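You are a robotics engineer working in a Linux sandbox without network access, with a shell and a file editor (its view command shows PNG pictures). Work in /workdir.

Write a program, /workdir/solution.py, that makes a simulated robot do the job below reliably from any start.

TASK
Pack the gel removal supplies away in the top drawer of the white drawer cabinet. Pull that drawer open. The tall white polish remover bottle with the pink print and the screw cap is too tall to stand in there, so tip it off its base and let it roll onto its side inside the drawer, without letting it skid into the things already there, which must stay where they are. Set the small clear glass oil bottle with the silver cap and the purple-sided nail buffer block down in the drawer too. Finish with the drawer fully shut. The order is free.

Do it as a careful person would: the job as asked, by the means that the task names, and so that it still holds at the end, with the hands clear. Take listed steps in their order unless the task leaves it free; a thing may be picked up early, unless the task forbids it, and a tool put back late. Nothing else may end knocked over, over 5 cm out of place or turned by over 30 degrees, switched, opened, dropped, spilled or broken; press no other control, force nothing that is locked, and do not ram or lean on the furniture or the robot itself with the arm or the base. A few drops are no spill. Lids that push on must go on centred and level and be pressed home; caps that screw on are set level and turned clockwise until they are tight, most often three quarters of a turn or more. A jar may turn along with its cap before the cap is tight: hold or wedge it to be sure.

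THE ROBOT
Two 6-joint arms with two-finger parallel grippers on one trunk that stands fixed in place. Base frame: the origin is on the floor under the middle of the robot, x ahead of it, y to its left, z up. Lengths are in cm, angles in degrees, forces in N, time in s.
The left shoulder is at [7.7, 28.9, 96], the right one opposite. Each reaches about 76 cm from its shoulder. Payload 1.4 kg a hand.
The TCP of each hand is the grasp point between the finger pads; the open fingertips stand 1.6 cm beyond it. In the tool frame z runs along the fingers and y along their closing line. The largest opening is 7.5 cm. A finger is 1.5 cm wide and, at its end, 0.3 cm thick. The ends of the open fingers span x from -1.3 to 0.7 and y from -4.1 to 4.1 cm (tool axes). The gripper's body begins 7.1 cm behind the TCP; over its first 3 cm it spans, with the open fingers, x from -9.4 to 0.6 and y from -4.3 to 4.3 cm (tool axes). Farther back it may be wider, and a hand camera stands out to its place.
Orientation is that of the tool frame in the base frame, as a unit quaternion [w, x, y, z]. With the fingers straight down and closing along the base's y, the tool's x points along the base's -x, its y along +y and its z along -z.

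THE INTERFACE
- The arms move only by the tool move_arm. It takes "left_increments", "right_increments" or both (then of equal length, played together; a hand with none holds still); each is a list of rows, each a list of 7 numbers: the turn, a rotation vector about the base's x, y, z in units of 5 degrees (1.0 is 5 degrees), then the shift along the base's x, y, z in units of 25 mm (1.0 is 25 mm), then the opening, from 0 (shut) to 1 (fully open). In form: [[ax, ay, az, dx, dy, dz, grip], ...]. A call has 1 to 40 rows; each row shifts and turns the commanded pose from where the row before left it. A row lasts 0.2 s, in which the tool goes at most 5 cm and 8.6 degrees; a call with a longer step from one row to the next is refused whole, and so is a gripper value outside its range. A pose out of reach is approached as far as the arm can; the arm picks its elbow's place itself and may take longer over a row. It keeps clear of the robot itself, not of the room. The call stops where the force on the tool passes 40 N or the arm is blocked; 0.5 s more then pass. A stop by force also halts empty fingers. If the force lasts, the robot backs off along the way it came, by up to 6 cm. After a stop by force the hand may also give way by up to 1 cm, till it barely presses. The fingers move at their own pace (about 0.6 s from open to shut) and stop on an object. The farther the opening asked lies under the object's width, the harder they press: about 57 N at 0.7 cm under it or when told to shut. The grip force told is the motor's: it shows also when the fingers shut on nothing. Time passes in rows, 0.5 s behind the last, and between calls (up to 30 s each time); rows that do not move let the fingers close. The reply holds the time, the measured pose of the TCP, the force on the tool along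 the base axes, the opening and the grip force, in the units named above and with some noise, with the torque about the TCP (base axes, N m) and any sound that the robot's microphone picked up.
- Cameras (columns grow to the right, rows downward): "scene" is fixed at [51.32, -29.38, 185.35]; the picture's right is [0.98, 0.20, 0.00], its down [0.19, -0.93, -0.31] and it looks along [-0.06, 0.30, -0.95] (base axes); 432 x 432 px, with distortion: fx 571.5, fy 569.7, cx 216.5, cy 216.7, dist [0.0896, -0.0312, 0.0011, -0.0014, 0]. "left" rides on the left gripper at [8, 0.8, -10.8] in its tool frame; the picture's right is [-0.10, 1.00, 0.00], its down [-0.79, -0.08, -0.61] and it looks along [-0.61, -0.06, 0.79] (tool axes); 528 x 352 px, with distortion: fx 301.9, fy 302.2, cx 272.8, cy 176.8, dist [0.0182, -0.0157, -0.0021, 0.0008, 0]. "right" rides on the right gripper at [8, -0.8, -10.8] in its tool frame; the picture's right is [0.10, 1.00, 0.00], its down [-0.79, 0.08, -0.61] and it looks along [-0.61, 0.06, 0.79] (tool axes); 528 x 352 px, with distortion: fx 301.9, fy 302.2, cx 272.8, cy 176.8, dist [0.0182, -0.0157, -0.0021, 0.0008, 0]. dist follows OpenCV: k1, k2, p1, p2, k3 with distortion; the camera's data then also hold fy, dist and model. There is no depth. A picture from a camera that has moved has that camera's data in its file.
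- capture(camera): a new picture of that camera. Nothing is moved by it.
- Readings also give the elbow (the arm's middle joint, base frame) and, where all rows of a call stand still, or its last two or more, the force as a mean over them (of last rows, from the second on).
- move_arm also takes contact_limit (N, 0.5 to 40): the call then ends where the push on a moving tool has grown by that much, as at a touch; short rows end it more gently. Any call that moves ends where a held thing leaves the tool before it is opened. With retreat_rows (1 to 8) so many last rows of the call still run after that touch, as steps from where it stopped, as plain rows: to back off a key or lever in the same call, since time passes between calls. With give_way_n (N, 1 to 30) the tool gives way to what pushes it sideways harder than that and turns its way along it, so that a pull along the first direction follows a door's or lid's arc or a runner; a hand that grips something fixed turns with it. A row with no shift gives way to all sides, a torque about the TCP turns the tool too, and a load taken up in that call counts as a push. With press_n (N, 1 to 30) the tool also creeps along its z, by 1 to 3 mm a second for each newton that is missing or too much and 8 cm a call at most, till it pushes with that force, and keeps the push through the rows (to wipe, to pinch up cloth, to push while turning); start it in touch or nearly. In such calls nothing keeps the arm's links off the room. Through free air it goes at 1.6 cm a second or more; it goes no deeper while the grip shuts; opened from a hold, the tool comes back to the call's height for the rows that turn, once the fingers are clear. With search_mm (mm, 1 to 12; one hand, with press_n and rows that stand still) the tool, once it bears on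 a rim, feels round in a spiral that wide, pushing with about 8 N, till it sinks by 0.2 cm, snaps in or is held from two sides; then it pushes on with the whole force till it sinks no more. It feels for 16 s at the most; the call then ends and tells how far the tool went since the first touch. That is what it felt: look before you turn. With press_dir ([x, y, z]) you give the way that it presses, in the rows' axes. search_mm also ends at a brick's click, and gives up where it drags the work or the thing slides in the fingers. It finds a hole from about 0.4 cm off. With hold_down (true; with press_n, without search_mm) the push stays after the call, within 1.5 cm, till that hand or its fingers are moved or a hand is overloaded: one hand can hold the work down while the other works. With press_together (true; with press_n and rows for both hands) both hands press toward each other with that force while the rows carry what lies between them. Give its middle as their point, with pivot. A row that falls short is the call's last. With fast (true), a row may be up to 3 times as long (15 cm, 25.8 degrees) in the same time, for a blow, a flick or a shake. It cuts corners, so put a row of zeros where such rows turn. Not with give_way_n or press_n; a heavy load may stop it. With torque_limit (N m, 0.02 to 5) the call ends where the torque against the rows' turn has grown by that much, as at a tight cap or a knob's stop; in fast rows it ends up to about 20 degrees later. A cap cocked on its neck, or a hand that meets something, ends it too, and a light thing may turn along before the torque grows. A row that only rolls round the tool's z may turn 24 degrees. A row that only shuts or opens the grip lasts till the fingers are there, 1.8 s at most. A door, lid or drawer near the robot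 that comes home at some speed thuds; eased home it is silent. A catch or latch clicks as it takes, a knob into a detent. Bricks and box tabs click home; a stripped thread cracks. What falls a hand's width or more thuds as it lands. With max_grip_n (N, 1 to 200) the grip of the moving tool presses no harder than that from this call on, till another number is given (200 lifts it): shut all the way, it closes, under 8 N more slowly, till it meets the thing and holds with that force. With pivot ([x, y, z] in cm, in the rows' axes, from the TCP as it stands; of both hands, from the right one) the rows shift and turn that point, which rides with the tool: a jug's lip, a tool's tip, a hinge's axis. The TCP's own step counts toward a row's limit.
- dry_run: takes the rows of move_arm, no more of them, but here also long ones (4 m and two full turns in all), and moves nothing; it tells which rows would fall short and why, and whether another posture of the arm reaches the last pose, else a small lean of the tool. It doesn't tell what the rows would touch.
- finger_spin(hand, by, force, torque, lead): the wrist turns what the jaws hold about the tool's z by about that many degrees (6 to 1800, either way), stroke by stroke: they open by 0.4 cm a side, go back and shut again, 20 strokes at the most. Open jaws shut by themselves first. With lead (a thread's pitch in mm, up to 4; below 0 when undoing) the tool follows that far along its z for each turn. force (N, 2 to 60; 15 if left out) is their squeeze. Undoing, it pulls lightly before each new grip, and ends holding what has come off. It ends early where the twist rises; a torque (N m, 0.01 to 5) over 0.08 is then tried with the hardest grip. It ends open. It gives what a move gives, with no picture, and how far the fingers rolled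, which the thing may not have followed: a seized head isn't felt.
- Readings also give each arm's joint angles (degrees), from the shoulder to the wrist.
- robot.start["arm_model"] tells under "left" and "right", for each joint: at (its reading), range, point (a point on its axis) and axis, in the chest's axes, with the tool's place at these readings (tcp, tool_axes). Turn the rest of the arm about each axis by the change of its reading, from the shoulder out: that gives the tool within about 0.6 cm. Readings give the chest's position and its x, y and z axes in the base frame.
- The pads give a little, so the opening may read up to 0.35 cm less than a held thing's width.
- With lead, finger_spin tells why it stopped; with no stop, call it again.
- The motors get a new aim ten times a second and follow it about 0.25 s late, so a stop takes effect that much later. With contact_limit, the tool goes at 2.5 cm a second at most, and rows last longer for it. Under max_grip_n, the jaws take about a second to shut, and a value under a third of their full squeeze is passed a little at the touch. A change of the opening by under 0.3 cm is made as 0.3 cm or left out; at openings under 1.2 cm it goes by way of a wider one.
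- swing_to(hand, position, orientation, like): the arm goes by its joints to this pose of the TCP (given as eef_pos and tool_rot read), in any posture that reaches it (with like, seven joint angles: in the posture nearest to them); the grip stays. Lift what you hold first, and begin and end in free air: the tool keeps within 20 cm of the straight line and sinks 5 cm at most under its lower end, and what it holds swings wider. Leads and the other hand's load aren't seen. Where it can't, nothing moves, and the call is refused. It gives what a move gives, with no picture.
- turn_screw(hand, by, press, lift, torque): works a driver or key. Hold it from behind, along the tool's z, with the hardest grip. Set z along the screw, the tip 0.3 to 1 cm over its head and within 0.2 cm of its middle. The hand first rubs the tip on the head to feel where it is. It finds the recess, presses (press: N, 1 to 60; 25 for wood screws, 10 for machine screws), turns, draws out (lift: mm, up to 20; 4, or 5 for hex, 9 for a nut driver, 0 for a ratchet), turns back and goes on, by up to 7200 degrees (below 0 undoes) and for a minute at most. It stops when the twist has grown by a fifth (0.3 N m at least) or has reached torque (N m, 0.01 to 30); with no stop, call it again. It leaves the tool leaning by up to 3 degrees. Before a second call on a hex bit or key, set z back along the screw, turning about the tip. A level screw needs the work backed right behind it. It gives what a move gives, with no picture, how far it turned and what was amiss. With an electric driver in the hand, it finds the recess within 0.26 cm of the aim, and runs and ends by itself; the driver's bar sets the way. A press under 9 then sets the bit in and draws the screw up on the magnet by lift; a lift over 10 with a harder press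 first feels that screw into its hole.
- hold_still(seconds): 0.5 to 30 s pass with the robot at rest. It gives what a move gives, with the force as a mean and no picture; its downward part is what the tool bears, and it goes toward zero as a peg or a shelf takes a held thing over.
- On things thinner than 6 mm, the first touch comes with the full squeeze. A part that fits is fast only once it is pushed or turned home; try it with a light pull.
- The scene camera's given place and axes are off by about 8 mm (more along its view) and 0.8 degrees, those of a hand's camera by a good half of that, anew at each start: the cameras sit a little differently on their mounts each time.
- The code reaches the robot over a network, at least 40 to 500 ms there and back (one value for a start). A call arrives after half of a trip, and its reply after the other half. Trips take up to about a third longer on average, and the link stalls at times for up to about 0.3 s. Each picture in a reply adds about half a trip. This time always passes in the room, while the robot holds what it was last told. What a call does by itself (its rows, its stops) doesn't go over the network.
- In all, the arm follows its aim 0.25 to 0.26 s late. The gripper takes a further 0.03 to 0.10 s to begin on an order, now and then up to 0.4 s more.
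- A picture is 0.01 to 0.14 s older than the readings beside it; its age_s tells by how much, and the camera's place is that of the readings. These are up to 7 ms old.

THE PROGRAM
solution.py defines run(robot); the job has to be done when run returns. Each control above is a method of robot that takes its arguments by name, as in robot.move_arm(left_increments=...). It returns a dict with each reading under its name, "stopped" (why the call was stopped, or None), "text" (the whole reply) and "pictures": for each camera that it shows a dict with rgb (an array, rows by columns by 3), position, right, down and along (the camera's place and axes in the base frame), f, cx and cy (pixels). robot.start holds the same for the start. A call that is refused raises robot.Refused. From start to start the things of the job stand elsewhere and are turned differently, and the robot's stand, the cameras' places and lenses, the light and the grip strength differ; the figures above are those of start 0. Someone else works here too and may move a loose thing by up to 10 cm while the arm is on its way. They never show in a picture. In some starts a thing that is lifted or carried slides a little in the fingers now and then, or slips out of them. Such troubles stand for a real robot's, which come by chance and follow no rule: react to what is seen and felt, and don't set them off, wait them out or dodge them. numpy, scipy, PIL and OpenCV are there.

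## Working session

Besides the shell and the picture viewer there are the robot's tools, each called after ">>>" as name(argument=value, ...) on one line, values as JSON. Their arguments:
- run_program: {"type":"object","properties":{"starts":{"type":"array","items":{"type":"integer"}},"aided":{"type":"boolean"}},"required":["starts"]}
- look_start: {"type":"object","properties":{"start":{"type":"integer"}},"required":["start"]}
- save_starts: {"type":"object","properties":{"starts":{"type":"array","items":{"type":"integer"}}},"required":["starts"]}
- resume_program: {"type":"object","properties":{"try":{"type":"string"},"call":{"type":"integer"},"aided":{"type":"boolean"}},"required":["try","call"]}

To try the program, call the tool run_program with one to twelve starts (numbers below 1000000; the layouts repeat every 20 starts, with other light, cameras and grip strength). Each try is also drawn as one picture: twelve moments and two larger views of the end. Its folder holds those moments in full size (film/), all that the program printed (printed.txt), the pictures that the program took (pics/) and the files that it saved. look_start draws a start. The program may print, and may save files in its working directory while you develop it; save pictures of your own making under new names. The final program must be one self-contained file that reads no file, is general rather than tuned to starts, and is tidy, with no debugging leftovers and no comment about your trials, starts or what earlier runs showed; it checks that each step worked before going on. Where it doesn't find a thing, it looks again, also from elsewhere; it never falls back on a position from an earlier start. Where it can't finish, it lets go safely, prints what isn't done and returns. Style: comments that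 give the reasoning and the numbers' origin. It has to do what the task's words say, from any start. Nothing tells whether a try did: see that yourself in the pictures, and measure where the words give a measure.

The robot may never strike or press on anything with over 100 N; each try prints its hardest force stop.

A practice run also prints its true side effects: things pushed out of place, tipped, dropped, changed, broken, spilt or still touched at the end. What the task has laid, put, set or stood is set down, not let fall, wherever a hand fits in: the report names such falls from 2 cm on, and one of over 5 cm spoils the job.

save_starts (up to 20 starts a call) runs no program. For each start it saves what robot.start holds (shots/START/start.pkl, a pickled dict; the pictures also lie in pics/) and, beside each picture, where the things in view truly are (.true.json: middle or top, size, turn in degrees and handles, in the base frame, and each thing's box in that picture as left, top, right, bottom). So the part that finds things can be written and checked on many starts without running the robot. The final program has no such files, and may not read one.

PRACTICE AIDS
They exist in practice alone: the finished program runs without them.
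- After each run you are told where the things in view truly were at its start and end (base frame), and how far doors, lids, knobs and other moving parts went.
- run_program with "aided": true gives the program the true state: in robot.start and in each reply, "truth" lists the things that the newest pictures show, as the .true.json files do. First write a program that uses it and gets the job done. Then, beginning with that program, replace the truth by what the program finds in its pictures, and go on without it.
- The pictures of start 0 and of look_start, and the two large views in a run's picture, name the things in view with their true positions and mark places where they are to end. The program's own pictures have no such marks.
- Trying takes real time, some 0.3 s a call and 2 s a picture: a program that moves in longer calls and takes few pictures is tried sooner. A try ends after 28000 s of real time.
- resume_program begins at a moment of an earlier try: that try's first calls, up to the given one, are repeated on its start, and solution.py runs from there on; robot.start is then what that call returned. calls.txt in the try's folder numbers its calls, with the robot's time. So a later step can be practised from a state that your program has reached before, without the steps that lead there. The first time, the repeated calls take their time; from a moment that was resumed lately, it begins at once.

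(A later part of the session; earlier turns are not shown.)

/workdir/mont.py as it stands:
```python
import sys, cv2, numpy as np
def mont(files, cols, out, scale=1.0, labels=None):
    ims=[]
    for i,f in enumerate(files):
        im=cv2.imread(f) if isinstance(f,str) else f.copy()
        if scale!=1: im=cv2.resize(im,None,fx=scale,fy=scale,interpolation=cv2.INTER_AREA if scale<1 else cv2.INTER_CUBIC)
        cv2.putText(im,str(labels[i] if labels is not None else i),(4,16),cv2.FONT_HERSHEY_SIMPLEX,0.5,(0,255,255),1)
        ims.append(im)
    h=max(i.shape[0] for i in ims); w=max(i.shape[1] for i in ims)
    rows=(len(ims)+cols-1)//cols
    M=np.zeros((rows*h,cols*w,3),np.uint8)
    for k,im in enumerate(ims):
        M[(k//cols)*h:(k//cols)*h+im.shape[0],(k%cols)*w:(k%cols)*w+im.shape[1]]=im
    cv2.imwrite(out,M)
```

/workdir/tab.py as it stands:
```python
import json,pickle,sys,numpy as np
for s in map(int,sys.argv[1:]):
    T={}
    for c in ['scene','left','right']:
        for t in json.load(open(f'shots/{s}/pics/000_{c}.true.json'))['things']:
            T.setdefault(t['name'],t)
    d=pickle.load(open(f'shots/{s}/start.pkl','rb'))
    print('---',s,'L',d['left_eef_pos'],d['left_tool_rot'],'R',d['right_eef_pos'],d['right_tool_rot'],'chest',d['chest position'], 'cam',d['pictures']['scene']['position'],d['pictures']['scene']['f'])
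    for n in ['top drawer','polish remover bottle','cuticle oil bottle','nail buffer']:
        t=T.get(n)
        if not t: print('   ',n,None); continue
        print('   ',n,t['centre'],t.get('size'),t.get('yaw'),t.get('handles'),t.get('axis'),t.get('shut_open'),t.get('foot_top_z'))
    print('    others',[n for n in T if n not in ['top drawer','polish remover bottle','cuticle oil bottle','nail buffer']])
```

View /workdir/view/left_a.png

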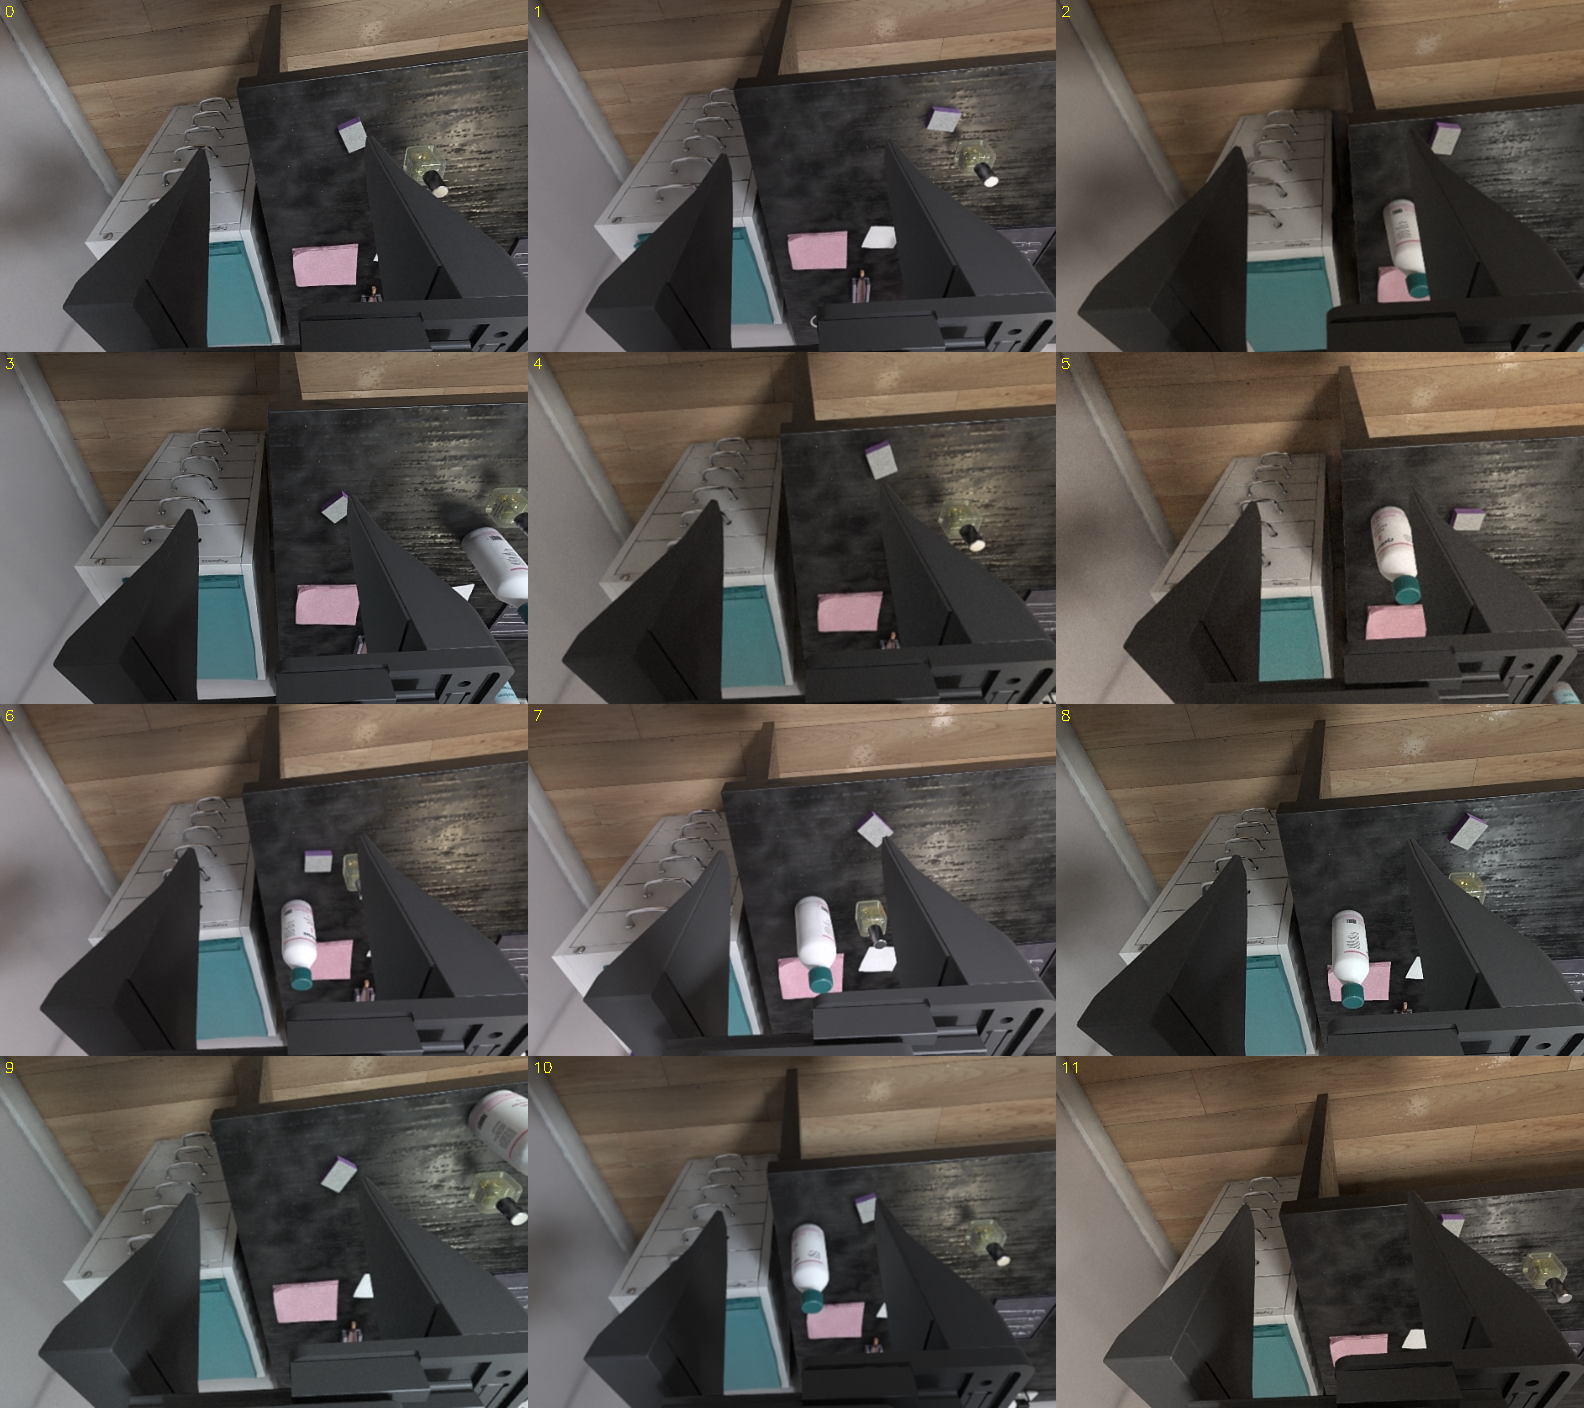

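View /workdir/view/right_a.png

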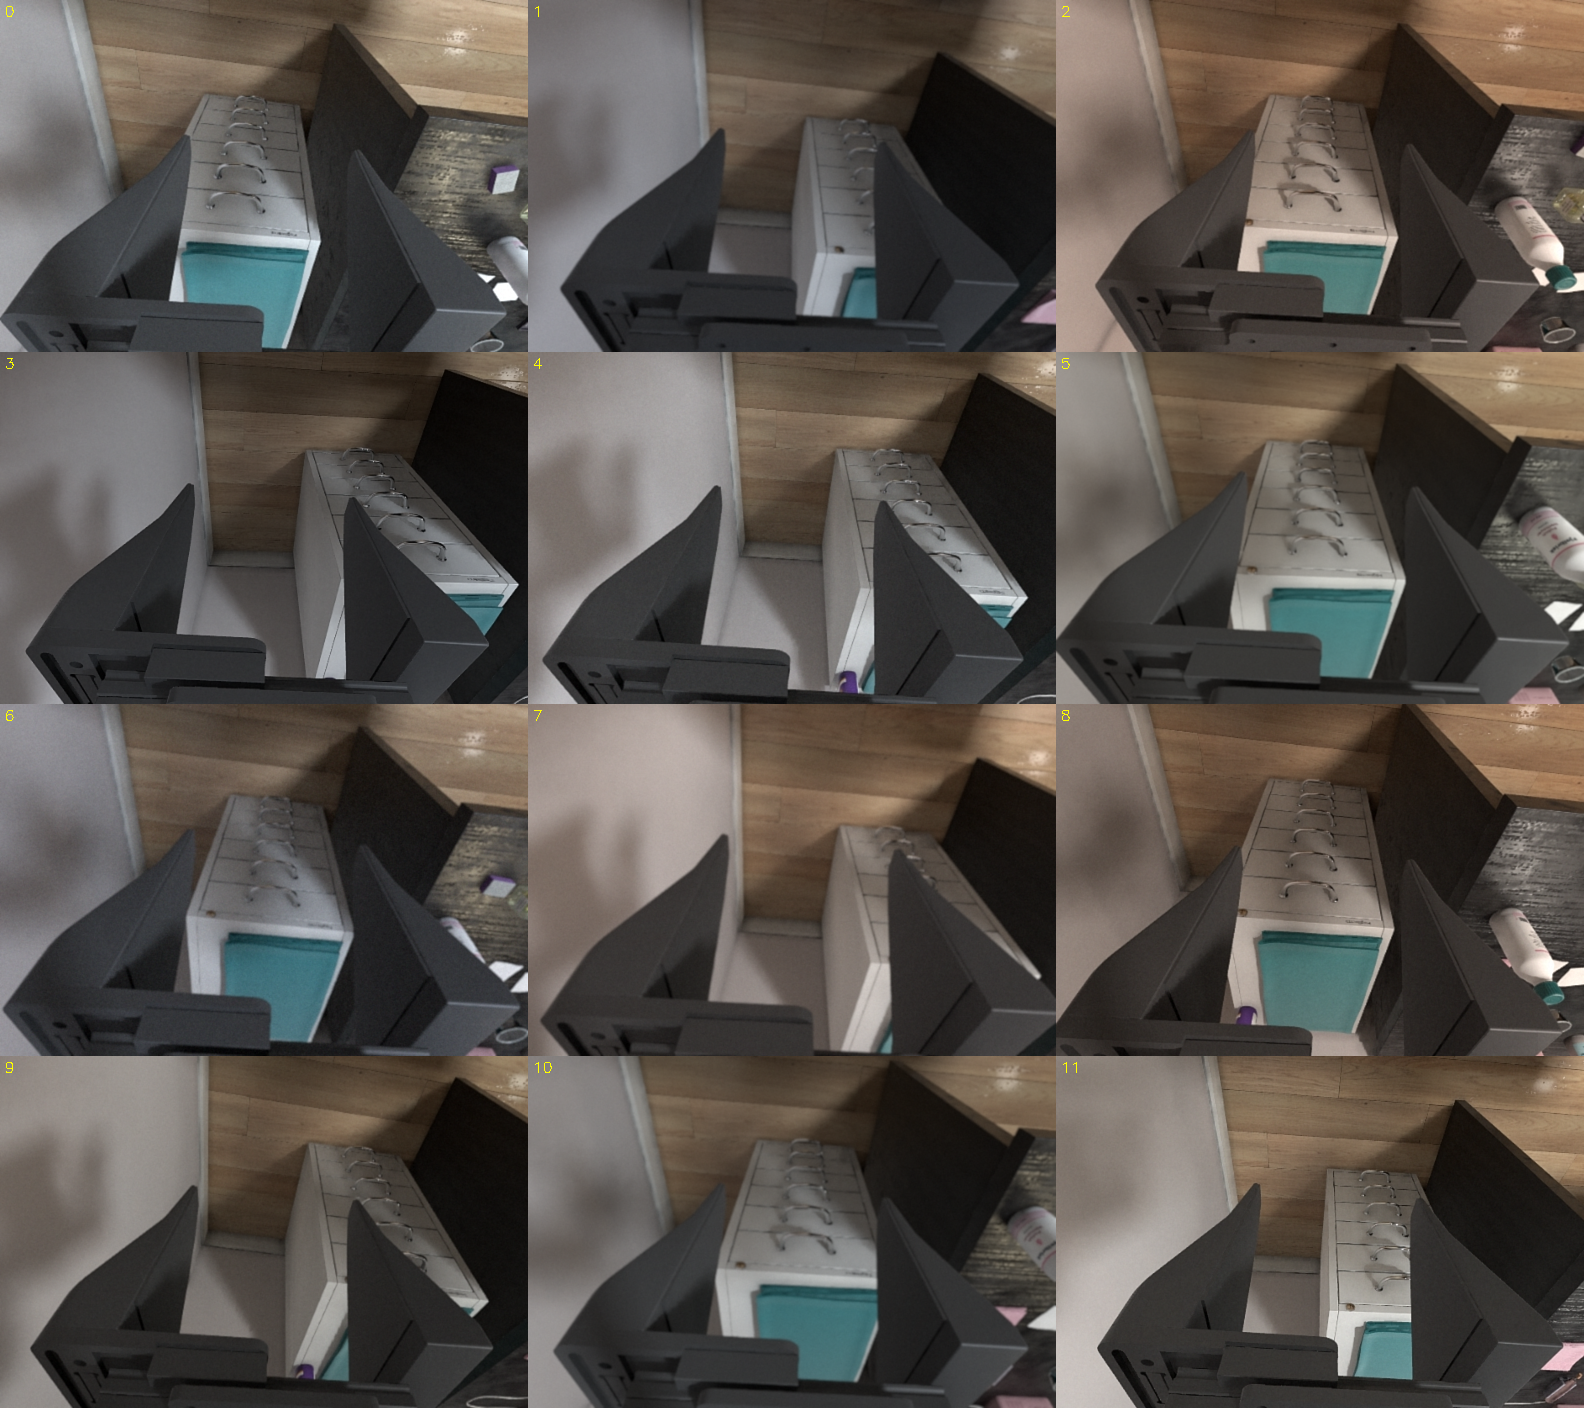

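>>> look_start(start=15)

```text
time_s: 0.0
left_eef_pos: [30.83, 38.31, 98.9]
left_tool_rot: [0.004, 0.006, 1.0, -0.003]
left_contact_force: [-0.9, -0.6, 0.7]
left_wrist_torque: [0.03, 0.02, -0.02]
left_finger_gap: 7.5
left_grasp_force: 0.0
left_joint angles: [-16.0, 6.6, 0.0, 95.5, 77.6, 89.6, -16.6]
left_elbow: [10.79, 31.39, 122.2]
right_eef_pos: [27.24, 2.55, 98.9]
right_tool_rot: [0.003, -0.002, 1.0, 0.0]
right_contact_force: [-0.4, -0.9, -0.6]
right_wrist_torque: [0.0, 0.02, 0.03]
right_finger_gap: 7.5
right_grasp_force: 0.0
right_joint angles: [51.9, 33.6, 0.0, 58.8, 87.4, 90.3, 51.7]
right_elbow: [16.19, -16.91, 118.0]
chest position: [-0.0, 0.02, 95.99]
chest axes: [[1.0, 0.0, 0.0], [0.0, 1.0, 0.0], [0.0, 0.0, 1.0]]
pictures: runs/002_start15/pics/000_scene.png, runs/002_start15/pics/000_right.png, runs/002_start15/pics/000_left.png
```

```bash
cd /workdir; cat shots/15/pics/000_scene.true.json; python3 -c "
from mont import mont
mont([f'shots/15/pics/000_{c}.png' for c in ['scene','left','right']],2,'view/s15.png',scale=1.6)
"; python3 -c "
import pickle
d=pickle.load(open('/workdir/shots/15/start.pkl','rb'));print(d['text'])"
```

```text
{"time_s": 0.0, "things": [{"name": "top drawer", "centre": [68.2, 42.8, 58.9], "handles": [[54.4, 29.0, 60.7]], "moves": "slides", "axis": [-0.71, -0.71, 0.0], "now": 0.0, "shut_open": [0.0, 41.5], "box": [200, 109, 260, 169]}, {"name": "polish remover bottle", "centre": [37.5, 64.0, 78.4], "size": [4.8, 4.8, 13.3], "yaw": -92.0, "tilt": 90, "foot_top_z": [75.6, 81.1], "box": [77, 162, 101, 209]}, {"name": "cuticle oil bottle", "centre": [4.1, 56.7, 78.6], "size": [3.5, 3.5, 5.2], "yaw": -45.0, "tilt": 0, "foot_top_z": [76.0, 81.2], "box": [91, 303, 112, 324]}, {"name": "nail buffer", "centre": [11.7, 53.1, 76.6], "size":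 [3.6, 2.7, 1.3], "yaw": 94.0, "tilt": 0, "foot_top_z": [76.0, 77.3], "box": [113, 279, 129, 290]}, {"name": "desk towel", "centre": [36.3, 55.5, 76.3], "corners": [[37.2, 63.2, 76.1], [28.6, 56.3, 76.1], [35.7, 47.9, 76.1], [44.1, 54.8, 76.3]], "top_z": 77.9, "own_corners": [[28.6, 56.3, 76.1], [28.8, 55.7, 76.3], [29.0, 55.9, 76.5], [29.0, 56.6, 76.6]], "lies_open": 0.27, "box": [99, 164, 153, 219]}, {"name": "lint-free wipe", "centre": [25.3, 62.2, 76.1], "corners": [[26.0, 66.1, 76.2], [20.8, 63.0, 76.1], [24.5, 58.3, 76.2], [29.7, 61.4, 76.1]], "top_z": 76.2, "own_corners": [[20.8, 63.0, 76.1], [24.5, 58.3, 76.2], [29.7, 61.4, 76.1], [26.0, 66.1, 76.2]], "lies_open": 1.0, "box": [78, 214, 108, 247]}, {"name": "lid", "centre": [43.6, 63.8, 78.4], "size": [2.8, 2.8, 1.8], "yaw": -92.0, "tilt": 90, "foot_top_z": [76.8, 79.9], "box": [89, 155, 101, 166]}, {"name": "oil brush cap", "centre": [4.1, 56.7, 80.2], "size": [1.7, 1.7, 6.0], "yaw": -45.0, "tilt": 0, "foot_top_z": [77.2, 83.2], "box": [94, 308, 104, 316]}, {"name": "lint-free wipe", "centre": [20.3, 69.5, 76.1], "corners": [[24.8, 70.2, 76.1], [19.6, 73.4, 76.1], [15.8, 68.7, 76.1], [20.9, 65.5, 76.1]], "top_z": 76.1, "own_corners": [[15.8, 68.7, 76.1], [20.9, 65.5, 76.1], [24.8, 70.2, 76.1], [19.6, 73.4, 76.1]], "lies_open": 1.0, "box": [46, 229, 77, 264]}, {"name": "handpiece rest", "centre": [39.9, 71.9, 76.9], "size": [3.6, 8.0, 1.9], "yaw": -49.0, "tilt": 0, "foot_top_z": [76.0, 77.9], "box": [49, 157, 77, 189]}, {"name": "nail drill handpiece", "centre": [39.8, 71.9, 77.6], "size": [1.9, 1.9, 11.8], "yaw": -51.0, "tilt": 90, "foot_top_z": [76.6, 78.5], "box": [49, 154, 76, 191]}]}time_s: 0.0
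left_eef_pos: [30.83, 38.31, 98.9]
left_tool_rot: [0.004, 0.006, 1.0, -0.003]
left_contact_force: [-0.9, -0.6, 0.7]
left_wrist_torque: [0.03, 0.02, -0.02]
left_finger_gap: 7.5
left_grasp_force: 0.0
left_joint angles: [-16.0, 6.6, 0.0, 95.5, 77.6, 89.6, -16.6]
left_elbow: [10.79, 31.39, 122.2]
right_eef_pos: [27.24, 2.55, 98.9]
right_tool_rot: [0.003, -0.002, 1.0, 0.0]
right_contact_force: [-0.4, -0.9, -0.6]
right_wrist_torque: [0.0, 0.02, 0.03]
right_finger_gap: 7.5
right_grasp_force: 0.0
right_joint angles: [51.9, 33.6, 0.0, 58.8, 87.4, 90.3, 51.7]
right_elbow: [16.19, -16.91, 118.0]
chest position: [-0.0, 0.02, 95.99]
chest axes: [[1.0, 0.0, 0.0], [0.0, 1.0, 0.0], [0.0, 0.0, 1.0]]
```

View /workdir/view/s15.png

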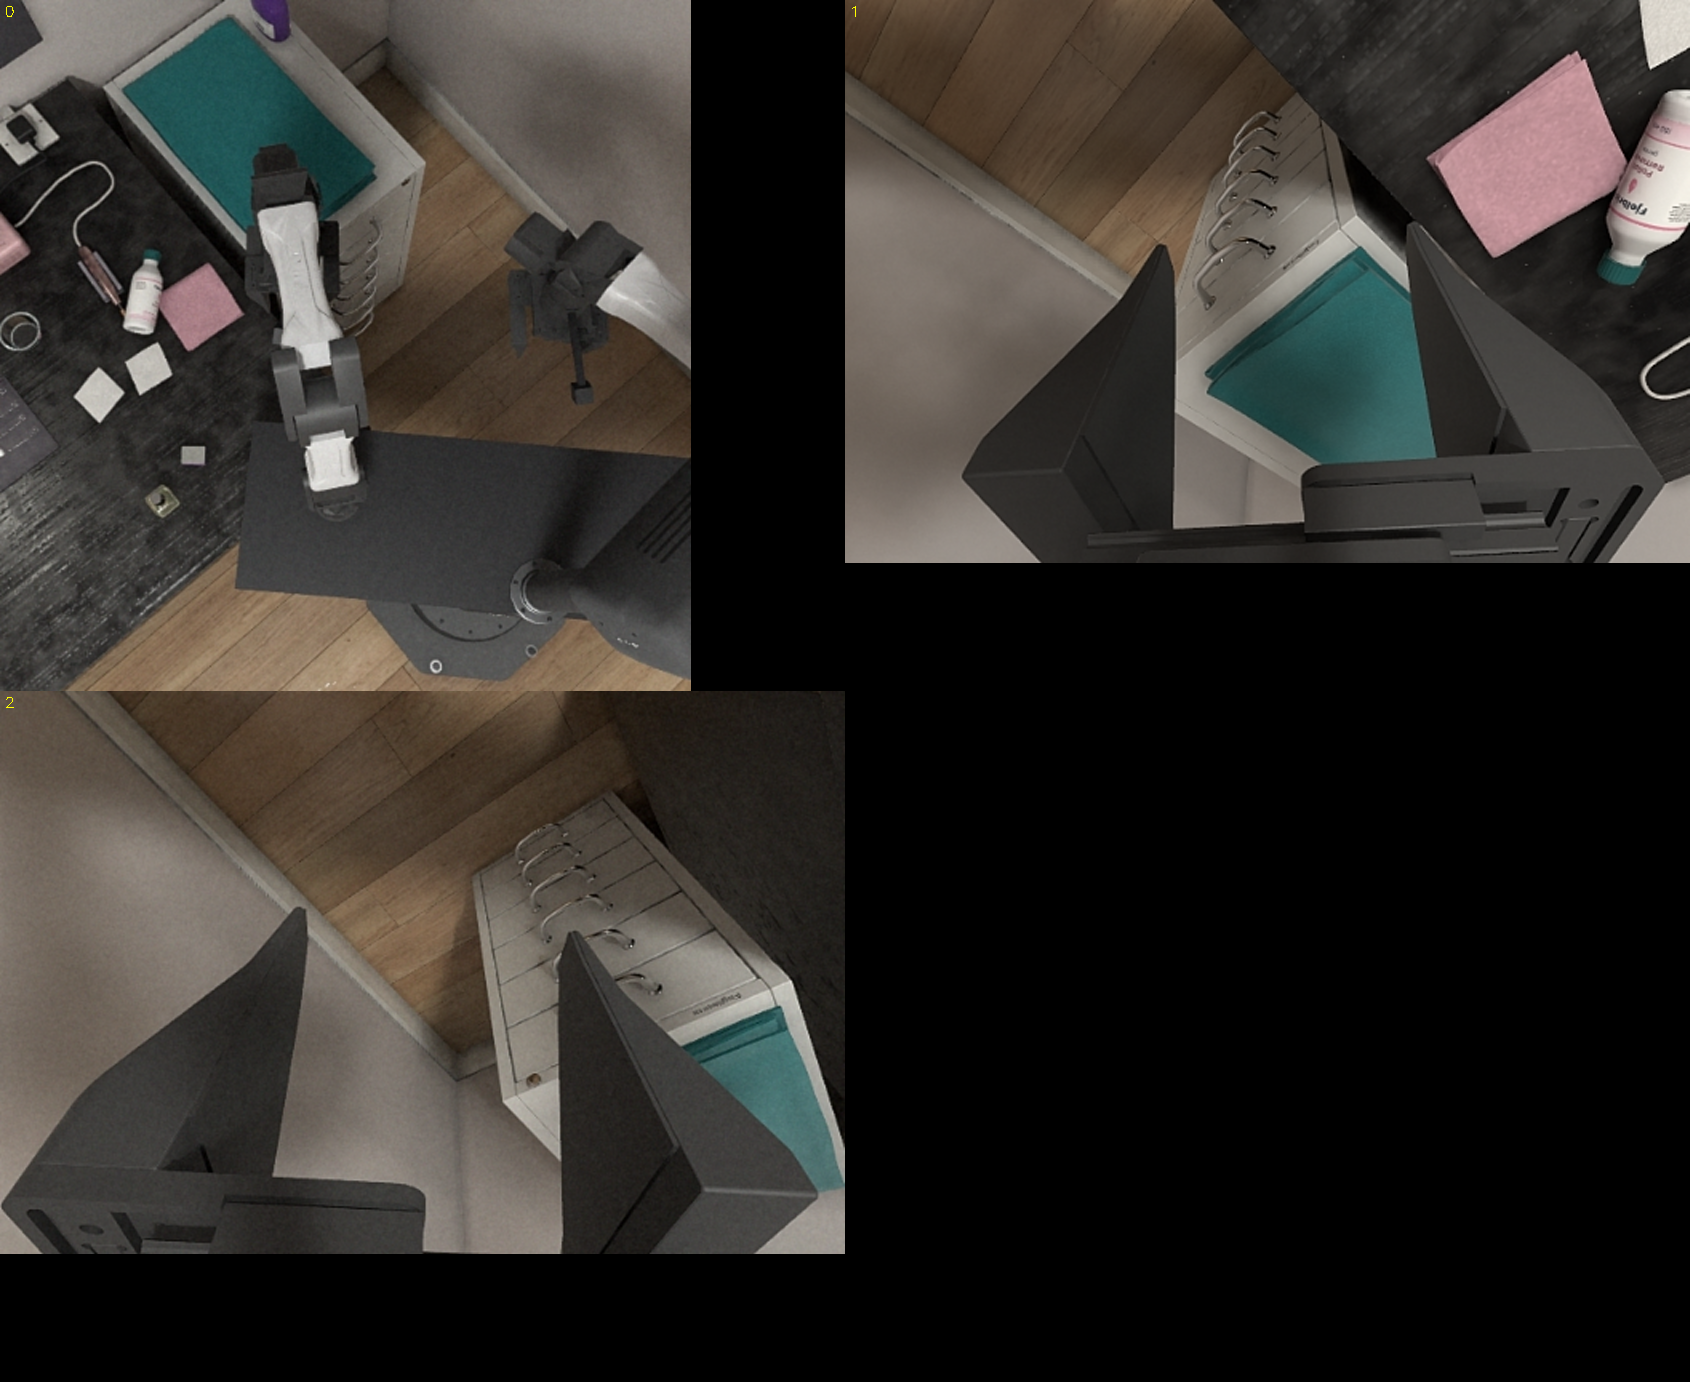

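View /workdir/runs/002_start15/pics/000_scene.png

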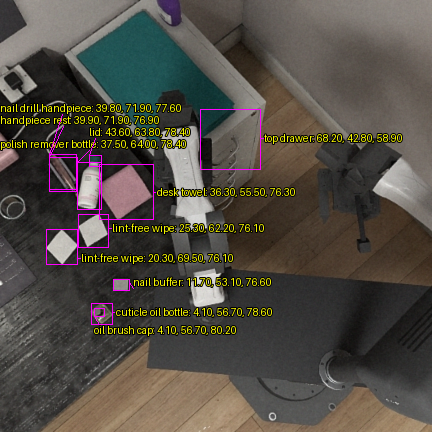

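```bash
cd /workdir; ls -R runs | head -30; which gcc g++ cc; python3 -c "import sklearn" ; python3 -c "import torch"; python3 -c "import matplotlib"; python3 -c "import mujoco"; python3 --version; python3 -c "
import pkgutil;print([m.name for m in pkgutil.iter_modules() if 'site-packages' in str(m.module_finder) or 'dist-packages' in str(m.module_finder)])"
```

```text
runs:
002_start15

runs/002_start15:
pics

runs/002_start15/pics:
000_left.json
000_left.png
000_right.json
000_right.png
000_scene.json
000_scene.png
Python 3.13.15
['OpenGL', 'PIL', 'absl', 'etils', 'fsspec', 'glfw', 'importlib_resources', 'mujoco', 'numpy', 'scipy', 'typing_extensions', 'zipp']which: no gcc in (/usr/local/sbin:/usr/local/bin:/usr/sbin:/usr/bin:/sbin:/bin)
which: no g++ in (/usr/local/sbin:/usr/local/bin:/usr/sbin:/usr/bin:/sbin:/bin)
which: no cc in (/usr/local/sbin:/usr/local/bin:/usr/sbin:/usr/bin:/sbin:/bin)
Traceback (most recent call last):
  File "<string>", line 1, in <module>
    import sklearn
ModuleNotFoundError: No module named 'sklearn'
Traceback (most recent call last):
  File "<string>", line 1, in <module>
    import torch
ModuleNotFoundError: No module named 'torch'
Traceback (most recent call last):
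  File "<string>", line 1, in <module>
    import matplotlib
ModuleNotFoundError: No module named 'matplotlib'
```

```bash
cd /workdir; mkdir -p dev
cat > dev/kin.py <<'E'
import numpy as np
from scipy.spatial.transform import Rotation as Rot

def rotv(v):
    return Rot.from_rotvec(v).as_matrix()
def quat_to_R(q):
    return Rot.from_quat([q[1],q[2],q[3],q[0]]).as_matrix()
def R_to_quat(R):
    x,y,z,w=Rot.from_matrix(R).as_quat(); return [float(w),float(x),float(y),float(z)]
def unit(v):
    v=np.asarray(v,float); return v/np.linalg.norm(v)
def axrot(a,t):
    K=np.array([[0,-a[2],a[1]],[a[2],0,-a[0]],[-a[1],a[0],0]])
    return np.eye(3)+np.sin(t)*K+(1-np.cos(t))*K@K
class Chain:
    def __init__(s,start,hand):
        m=start['arm_model'][hand]; ch=np.array(start['chest position'])
        idx=[0,1,3,4,5,6]
        s.at=np.array(m['at'])[idx]; s.rng=np.array(m['range'])[idx]
        s.pt=np.array(m['point'])[idx]+ch; s.ax=np.array([unit(a) for a in np.array(m['axis'])[idx]])
        s.tcp=np.array(m['tcp'])+ch
        U,_,V=np.linalg.svd(np.array(m['tool_axes']).T); s.R0=U@V
    def fk(s,q,full=False):
        R=np.eye(3); t=np.zeros(3); P=[];A=[]
        for i in range(6):
            P.append(R@s.pt[i]+t); A.append(R@s.ax[i])
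            r=axrot(s.ax[i],np.radians(q[i]-s.at[i]))
            t=R@(s.pt[i]-r@s.pt[i])+t; R=R@r
        p=R@s.tcp+t
        if full: return p,R@s.R0,np.array(P),np.array(A)
        return p,R@s.R0
    def ik(s,p,R,q0=None,it=60):
        q=np.array(s.at if q0 is None else q0,float)
        for _ in range(it):
            pp,RR,P,A=s.fk(q,True)
            e=np.r_[p-pp,20*Rot.from_matrix(R@RR.T).as_rotvec()]
            if np.linalg.norm(e)<0.02: break
            J=np.vstack([np.cross(A,pp-P).T,20*A.T])
            dq=np.degrees(np.linalg.solve(J.T@J+2*np.eye(6),J.T@e))
            dq*=min(1,20/np.abs(dq).max())
            q=np.clip(q+dq,s.rng[:,0],s.rng[:,1])
        return q,np.linalg.norm(e)
def tool(z,y):
    z=unit(z); y=np.asarray(y,float); y=unit(y-z*(y@z)); return np.c_[np.cross(y,z),y,z]
E
cat > dev/t1.py <<'E'
import pickle,sys; sys.path.insert(0,'dev')
from kin import *
np.set_printoptions(precision=1,suppress=True)
d=pickle.load(open('shots/0/start.pkl','rb'))
for h in ['left','right']:
    c=Chain(d,h)
    p,R,P,A=c.fk([0,0,90,0,90,0],True); print(h,p,R,P,A,sep='\n')
c=Chain(d,'right')
for hy,hx in [(-8,64),(-18,64),(-28,69)]:
  for tilt in [20,30,45,60,75,90]:
    for sg in [1,-1]:
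        t=np.radians(tilt); z=[np.sin(t),0,-np.cos(t)]; y=sg*np.array([np.cos(t),0,np.sin(t)])
        out=[];q=None
        for pull in [0,15,25,32,38]:
            q,e=c.ik(np.array([hx-pull,hy,60.7]),tool(z,y),q)
            out.append('%s'%(q.round().astype(int)) if e<0.1 else 'X%.0f'%e)
        print(hy,tilt,sg,*out)
E
python3 dev/t1.py
```

```text
left
[ 56.5  30.  124. ]
[[-0.  0.  1.]
 [-0.  1. -0.]
 [-1. -0. -0.]]
[[  6.   30.   91.9]
 [  8.   30.   96. ]
 [  8.   30.  122.4]
 [ 32.5  30.  128.4]
 [ 39.9  30.  132.3]
 [ 43.4  30.  128.4]]
[[ 0.  0. -1.]
 [-0.  1.  0.]
 [-0.  1. -0.]
 [-0.  1. -0.]
 [ 0.  0.  1.]
 [-1.  0.  0.]]
right
[ 56.5 -30.  124. ]
[[-0.  0.  1.]
 [-0.  1. -0.]
 [-1. -0. -0.]]
[[  6.  -30.   91.9]
 [  8.  -30.   96. ]
 [  8.  -30.  122.4]
 [ 32.5 -30.  128.4]
 [ 39.9 -30.  132.3]
 [ 43.4 -30.  128.4]]
[[ 0.  0.  1.]
 [ 0.  1.  0.]
 [ 0.  1.  0.]
 [ 0.  1. -0.]
 [-0. -0. -1.]
 [ 1. -0. -0.]]
-8 20 1 X1 [ 25  69  96  -3  98 114] X1 X4 X7
-8 20 -1 X3 X19 X15 X14 X14
-8 30 1 [ 20  90  48  13 100 107] [ 27  69 104 -21 103 114] X1 X4 X8
-8 30 -1 X1 [ 37  74  89  -7 108 -57] [ 47  67 110 -19 111 -47] [ 56  65 121 -23 115 -38] [ 66  64 126 -24 117 -27]
-8 45 1 [ 21  87  67 -17 105 105] [ 29  75 111 -47 110 112] X1 X5 X10
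-8 45 -1 [ 30  96  45  -2 111 -68] [ 40  77  97 -31 117 -59] [ 51  73 115 -40 123 -49] [ 62  71 123 -40 128 -37] [ 73  71 126 -33 132 -24]
-8 60 1 [ 22  92  72 -43 109 101] [ 32  85 111 -72 117 107] [ 43  87 127 -85 127 115] X3 X10
-8 60 -1 [ 31  99  54 -28 117 -73] [ 43  85  98 -55 126 -65] [ 55  82 114 -61 135 -55] [ 66  81 121 -56 142 -41] [ 78  79 122 -41 148 -23]
-8 75 1 [ 23 103  65 -63 112  96] X3 X11 X11 X8
-8 75 -1 [ 32 110  46 -48 121 -81] [ 44  97  91 -77 133 -76] [ 57  96 106 -85 144 -68] [ 69  94 113 -80 155 -55] [ 82  90 116 -55 163 -30]
-8 90 1 X3 X14 X34 X34 X15
-8 90 -1 X14 X4 X10 X11 X9
-18 20 1 [ 8 91 43 27 93 98] [ 12  66 106 -11  94 101] [ 16  62 131 -32  95 105] [ 21  64 145 -47  97 109] [ 28  70 155 -62  99 117]
-18 20 -1 X0 [ 24  69  97  -4  98 -68] [ 31  62 122 -21 100 -61] [ 39  61 135 -32 102 -53] [ 49  62 144 -40 105 -43]
-18 30 1 [ 9 84 63  3 94 98] [ 12  67 114 -31  96 101] [ 17  67 136 -52  98 105] [ 23  72 149 -68 101 110] X1
-18 30 -1 [ 18  89  51  11  99 -74] [ 25  69 106 -22 102 -68] [ 34  65 127 -38 106 -60] [ 43  66 139 -48 110 -51] [ 55  68 146 -52 114 -39]
-18 45 1 [  9  83  78 -26  97  97] [ 14  75 120 -59 100 100] [ 20  79 139 -82 104 104] X6 X14
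-18 45 -1 [ 20  86  69 -19 104 -76] [ 28  74 113 -49 109 -70] [ 38  75 131 -64 116 -61] [ 49  77 140 -71 122 -51] [ 63  79 145 -68 129 -35]
-18 60 1 [ 10  90  82 -51  99  95] [ 15  87 119 -85 103  98] X12 X25 X26
-18 60 -1 [ 21  92  74 -44 108 -79] [ 30  85 112 -74 116 -74] [ 41  88 128 -88 125 -66] X1 [ 71  90 139 -79 145 -34]
-18 75 1 [ 10 101  76 -71 100  93] X11 X38 X30 X23
-18 75 -1 [ 21 103  67 -64 111 -84] X3 X11 X11 X2
-18 90 1 [ 10 116  57 -83 100  90] X27 X57 X49 X14
-18 90 -1 X2 X13 X23 X22 X16
-28 20 1 X2 [-3 70 92 -3 89 87] [ -4  63 121 -24  89  86] [ -5  62 137 -39  88  85] [ -7  66 149 -55  88  83]
-28 20 -1 X2 [  9  71  91  -2  93 -82] [ 11  63 120 -22  94 -79] [ 14  62 136 -37  95 -77] [ 18  65 147 -51  96 -73]
-28 30 1 [-2 98 30 21 89 88] [ -3  70 102 -22  88  87] [ -5  66 128 -44  88  86] [ -6  69 142 -61  87  85] [ -8  76 152 -79  86  83]
-28 30 -1 [  7 101  24  25  93 -84] [  9  70 101 -21  95 -82] [ 12  66 126 -42  96 -79] [ 16  68 141 -58  98 -76] [ 21  74 151 -73 100 -72]
-28 45 1 [ -3  91  59 -14  88  88] [ -4  75 110 -51  87  87] [ -5  77 132 -74  86  86] X2 X14
-28 45 -1 [  7  91  57 -13  95 -85] [ 10  75 109 -49  97 -83] [ 14  76 131 -71 100 -80] X0 X8
-28 60 1 [ -3  95  65 -40  88  89] [ -4  86 110 -76  86  88] X7 X21 X34
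-28 60 -1 [  8  95  64 -39  96 -86] [ 11  86 109 -74  99 -85] X5 X16 X24
-28 75 1 [ -3 106  59 -59  87  89] X5 X24 X43 X42
-28 75 -1 [  8 106  57 -58  98 -88] X4 X20 X35 X29
-28 90 1 X7 X15 X54 X44 X22
-28 90 -1 X8 X13 X45 X23 X37
```

```bash
cd /workdir; cat > dev/mot.py <<'E'
import time, pickle
np.set_printoptions(precision=2,suppress=True,linewidth=150)
class Bot:
    def __init__(s,robot):
        s.r=robot; s.last=robot.start; s.grip={'left':1.0,'right':1.0}; s.n=0
        s.cmd={h:s.pose(h) for h in s.grip}
    def pose(s,h):
        return np.array(s.last[h+'_eef_pos'],float),quat_to_R(s.last[h+'_tool_rot'])
    def go(s,h,p=None,R=None,grip=None,step=3.0,turn=7.0,wait=0,from_meas=False,**kw):
        p0,R0=s.pose(h) if from_meas else s.cmd[h]
        p=p0 if p is None else np.asarray(p,float); R=R0 if R is None else R
        if grip is not None: s.grip[h]=grip
        rv=np.degrees(Rot.from_matrix(R@R0.T).as_rotvec()); d=p-p0
        n=max(1,int(np.ceil(max(np.linalg.norm(d)/step,np.linalg.norm(rv)/turn))))
        rows=[[*map(float,rv/n/5),*map(float,d/n/2.5),s.grip[h]]]*n+[[0,0,0,0,0,0,s.grip[h]]]*wait
        while rows:
            s.last=s.r.move_arm(**{h+'_increments':rows[:40]},**kw); rows=rows[40:]
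            if s.last['stopped']: break
        s.cmd[h]=(p,R)
        pm,Rm=s.pose(h)
        print('go',h,p,'err',pm-p,np.degrees(Rot.from_matrix(Rm@R.T).as_rotvec()),'F',s.last[h+'_contact_force'],'gap',s.last[h+'_finger_gap'],s.last[h+'_grasp_force'],'stop',s.last['stopped'],'t',s.last['time_s'],list(s.last.get('pictures',{})))
        return s.last
    def snap(s,cam,tag=''):
        r=s.r.capture(camera=cam); s.last={**s.last,**r}
        pickle.dump(r,open(f'cap_{s.n:02d}_{cam}{tag}.pkl','wb')); s.n+=1
        return r
def truth(r,name):
    return next((t for t in r.get('truth',[]) if t['name']==name),None)
E
cat > dev/e1.py <<'E'
def run(robot):
    b=Bot(robot)
    print(type(robot.start['truth']),str(robot.start['truth'])[:300])
    H=np.array(truth(robot.start,'top drawer')['handles'][0])
    t=np.radians(45); R=tool([np.sin(t),0,-np.cos(t)],[-np.cos(t),0,-np.sin(t)])
    z=R[:,2]
    r=b.go('right',H-z*25+[0,0,5],R)
    print(r['text']); print([k for k in r])
    r=b.snap('right'); print(r['text']);print([k for k in r])
    r=b.go('right',wait=3); print(r['text'])
    b.go('right',H-z*12,R);b.snap('right')
    b.go('right',H-z*5,R,grip=0.45);b.snap('right')
    b.snap('scene')
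    b.go('right',H,R,step=1,contact_limit=12);print(b.last['text']);b.snap('right')
    b.go('right',grip=0,wait=4);b.snap('right')
    for k in range(3):
        b.go('right',H-[11*(k+1),0,0],step=1.5);print(b.last['text'])
    b.snap('right');b.snap('scene')
    b.go('right',grip=0.45,wait=3)
    b.go('right',b.cmd['right'][0]-z*5)
    b.go('right',b.cmd['right'][0]+[0,0,20],grip=1)
    Rd=tool([0,0,-1],[0,1,0])
    b.go('right',[H[0]-26,H[1],82],Rd);b.snap('right')
    t=np.radians(-25);Rd=tool([np.sin(t),0,-np.cos(t)],[0,1,0])
    b.go('right',[H[0]-26,H[1],82],Rd);b.snap('right')
    b.go('right',[25,-45,95],tool([0,0,-1],[0,1,0]));b.snap('scene')
E
cat dev/kin.py dev/mot.py dev/e1.py > solution.py
```

```text
(no output)
```

>>> run_program(starts=[0], aided=true)

```text
start 0: the program ran to its end; ended at 33 s after 26 calls; force stops 1, the hardest at 40 N; side effects: none; picture: runs/003_start0/film.png
truly, at the start (base frame, cm): top drawer middle [83.5, -18.0, 58.9], slid to 0.0 (shut 0.0, open 41.5); polish remover bottle middle [56.3, 26.4, 82.6], turned 173.0 degrees; cuticle oil bottle middle [48.0, 26.7, 78.6], turned -90.0 degrees; nail buffer middle [43.4, 18.3, 76.6], turned -159.0 degrees; oil brush cap middle [48.0, 26.7, 80.2], turned -90.0 degrees; lid middle [56.3, 26.4, 88.7], turned 173.0 degrees; desk towel middle [69.9, 14.1, 76.3], its own corners [[64.6, 19.6, 76.1], [64.4, 19.1, 76.3], [64.6, 19.0, 76.5], [65.0, 19.4, 76.6]], 28% lying open; lint-free wipe middle [66.9, 26.1, 76.1], its own corners [[64.2, 29.9, 76.1], [63.6, 23.9, 76.2], [69.5, 22.4, 76.1], [70.1, 28.4, 76.2]], 100% lying open
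truly, at the end (base frame, cm): top drawer middle [72.4, -18.0, 58.9], slid to 11.08 (shut 0.0, open 41.5); polish remover bottle middle [56.3, 26.4, 82.6], turned 173.0 degrees; cuticle oil bottle middle [48.0, 26.7, 78.6], turned -90.0 degrees; nail buffer middle [43.4, 18.3, 76.6], turned -159.0 degrees; oil brush cap middle [48.0, 26.7, 80.2], turned -90.0 degrees; lid middle [56.3, 26.4, 88.7], turned 173.0 degrees; nail buffer middle [65.0, -24.5, 57.2], turned -96.0 degrees; nail buffer middle [69.9, -24.5, 57.2], turned -85.0 degrees; nail brush middle [66.0, -14.0, 58.2], turned -82.0 degrees; desk towel middle [69.9, 14.1, 76.3], its own corners [[64.6, 19.6, 76.1], [64.4, 19.1, 76.3], [64.6, 19.0, 76.5], [65.0, 19.4, 76.6]], 28% lying open; lint-free wipe middle [66.9, 26.1, 76.1], its own corners [[64.2, 29.9, 76.1], [63.6, 23.9, 76.2], [69.5, 22.4, 76.1], [70.1, 28.4, 76.2]], 100% lying open
truly, parts that move: top drawer slides from 0 (shut) to 415 (open) mm: 0 at the start, 0 to 265.3 on the way, 110.8 at the end; second drawer slides from 0 (shut) to 415 (open) mm: 0 at the start, 0 to 0 on the way, 0 at the end; third drawer slides from 0 (shut) to 415 (open) mm: 0 at the start, 0 to 0 on the way, 0 at the end; fourth drawer slides from 0 (shut) to 415 (open) mm: 0 at the start, 0 to 0 on the way, 0 at the end

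left_elbow: [14.7, 24.52, 121.11]
right_eef_pos: [43.02, -17.59, 60.94]
right_tool_rot: [0.301, -0.633, 0.663, -0.262]
right_contact_force: [2.9, -2.0, 0.4]
right_wrist_torque: [0.37, -0.16, -0.06]
right_finger_gap: 1.12
right_grasp_force: 57.5
right_joint angles: [33.1, 74.5, 0.0, 125.5, -62.7, 111.7, -62.9]
right_elbow: [29.0, -15.0, 103.11]
right joints allow a turn about the tool's z of: [190.0, -50.0]
chest position: [0.02, -0.01, 95.98]
chest axes: [[1.0, 0.0, -0.0001], [0.0, 1.0, 0.0], [0.0001, 0.0, 1.0]]
go right [ 31.  -18.   60.7] err [5.83 0.46 0.19] [ 3.6  -1.16 -1.49] F [4.9, -1.1, 0.6] gap 1.12 56.8 stop None t 20.3 []
time_s: 20.3
left_eef_pos: [31.6, 10.93, 98.93]
left_tool_rot: [0.004, 0.002, 1.0, 0.001]
left_contact_force: [-0.6, 0.7, -0.1]
left_wrist_torque: [0.01, -0.01, 0.01]
left_finger_gap: 7.5
left_grasp_force: 0.0
left_joint angles: [32.6, 18.3, 0.0, 81.1, 80.3, 90.3, 32.4]
left_elbow: [14.7, 24.52, 121.11]
right_eef_pos: [36.83, -17.54, 60.89]
right_tool_rot: [0.294, -0.633, 0.667, -0.26]
right_contact_force: [4.9, -1.1, 0.6]
right_wrist_torque: [0.51, -0.02, 0.1]
right_finger_gap: 1.12
right_grasp_force: 56.8
right_joint angles: [40.9, 75.5, 0.0, 134.7, -69.3, 116.9, -55.8]
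right_elbow: [26.81, -11.99, 102.59]
right hand out of reach, approached as far as the arm can: row 5 (row 5: the arm would meet the robot's body; short by 0.9 cm and 0.0 degrees)
right joints allow a turn about the tool's z of: [150.0, 0.0]
chest position: [0.02, -0.02, 95.98]
chest axes: [[1.0, 0.0, -0.0001], [0.0, 1.0, 0.0001], [0.0001, -0.0001, 1.0]]
go right [ 31.  -18.   60.7] err [5.95 0.39 0.2 ] [ 3.8  -1.24 -1.76] F [0.8, -0.8, 0.4] gap 3.33 0.0 stop None t 22.3 []
go right [ 27.46 -18.    64.24] err [ 8.76  0.24 -3.38] [ 3.42 -0.62 -1.48] F [1.2, 0.1, -2.5] gap 3.33 0.0 stop None t 23.1 []
go right [ 27.46 -18.    84.24] err [  8.7    0.15 -23.12] [ 3.31 -0.51 -1.43] F [-0.4, -1.4, -2.6] gap 7.5 0.2 stop None t 24.5 []
go right [ 38. -18.  82.] err [ 15.43   3.02 -19.65] [ -1.95 -16.32   1.26] F [-3.4, 5.1, 8.4] gap 7.46 0.1 stop None t 28.2 []
go right [ 38. -18.  82.] err [ 14.47   2.5  -18.43] [  1.58 -24.31  -2.48] F [-1.6, -0.9, 2.0] gap 7.5 0.1 stop stopped in row 4 (right hand): the force on the tool passed its limit at 40 N (the readings are from after the stop); the commanded pose is now the measured one t 30.1 []
go right [ 25. -45.  95.] err [ 13.85   2.22 -19.64] [  1.96 -22.37  -2.19] F [3.4, -0.6, -4.0] gap 7.5 0.0 stop None t 33.2 []
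```

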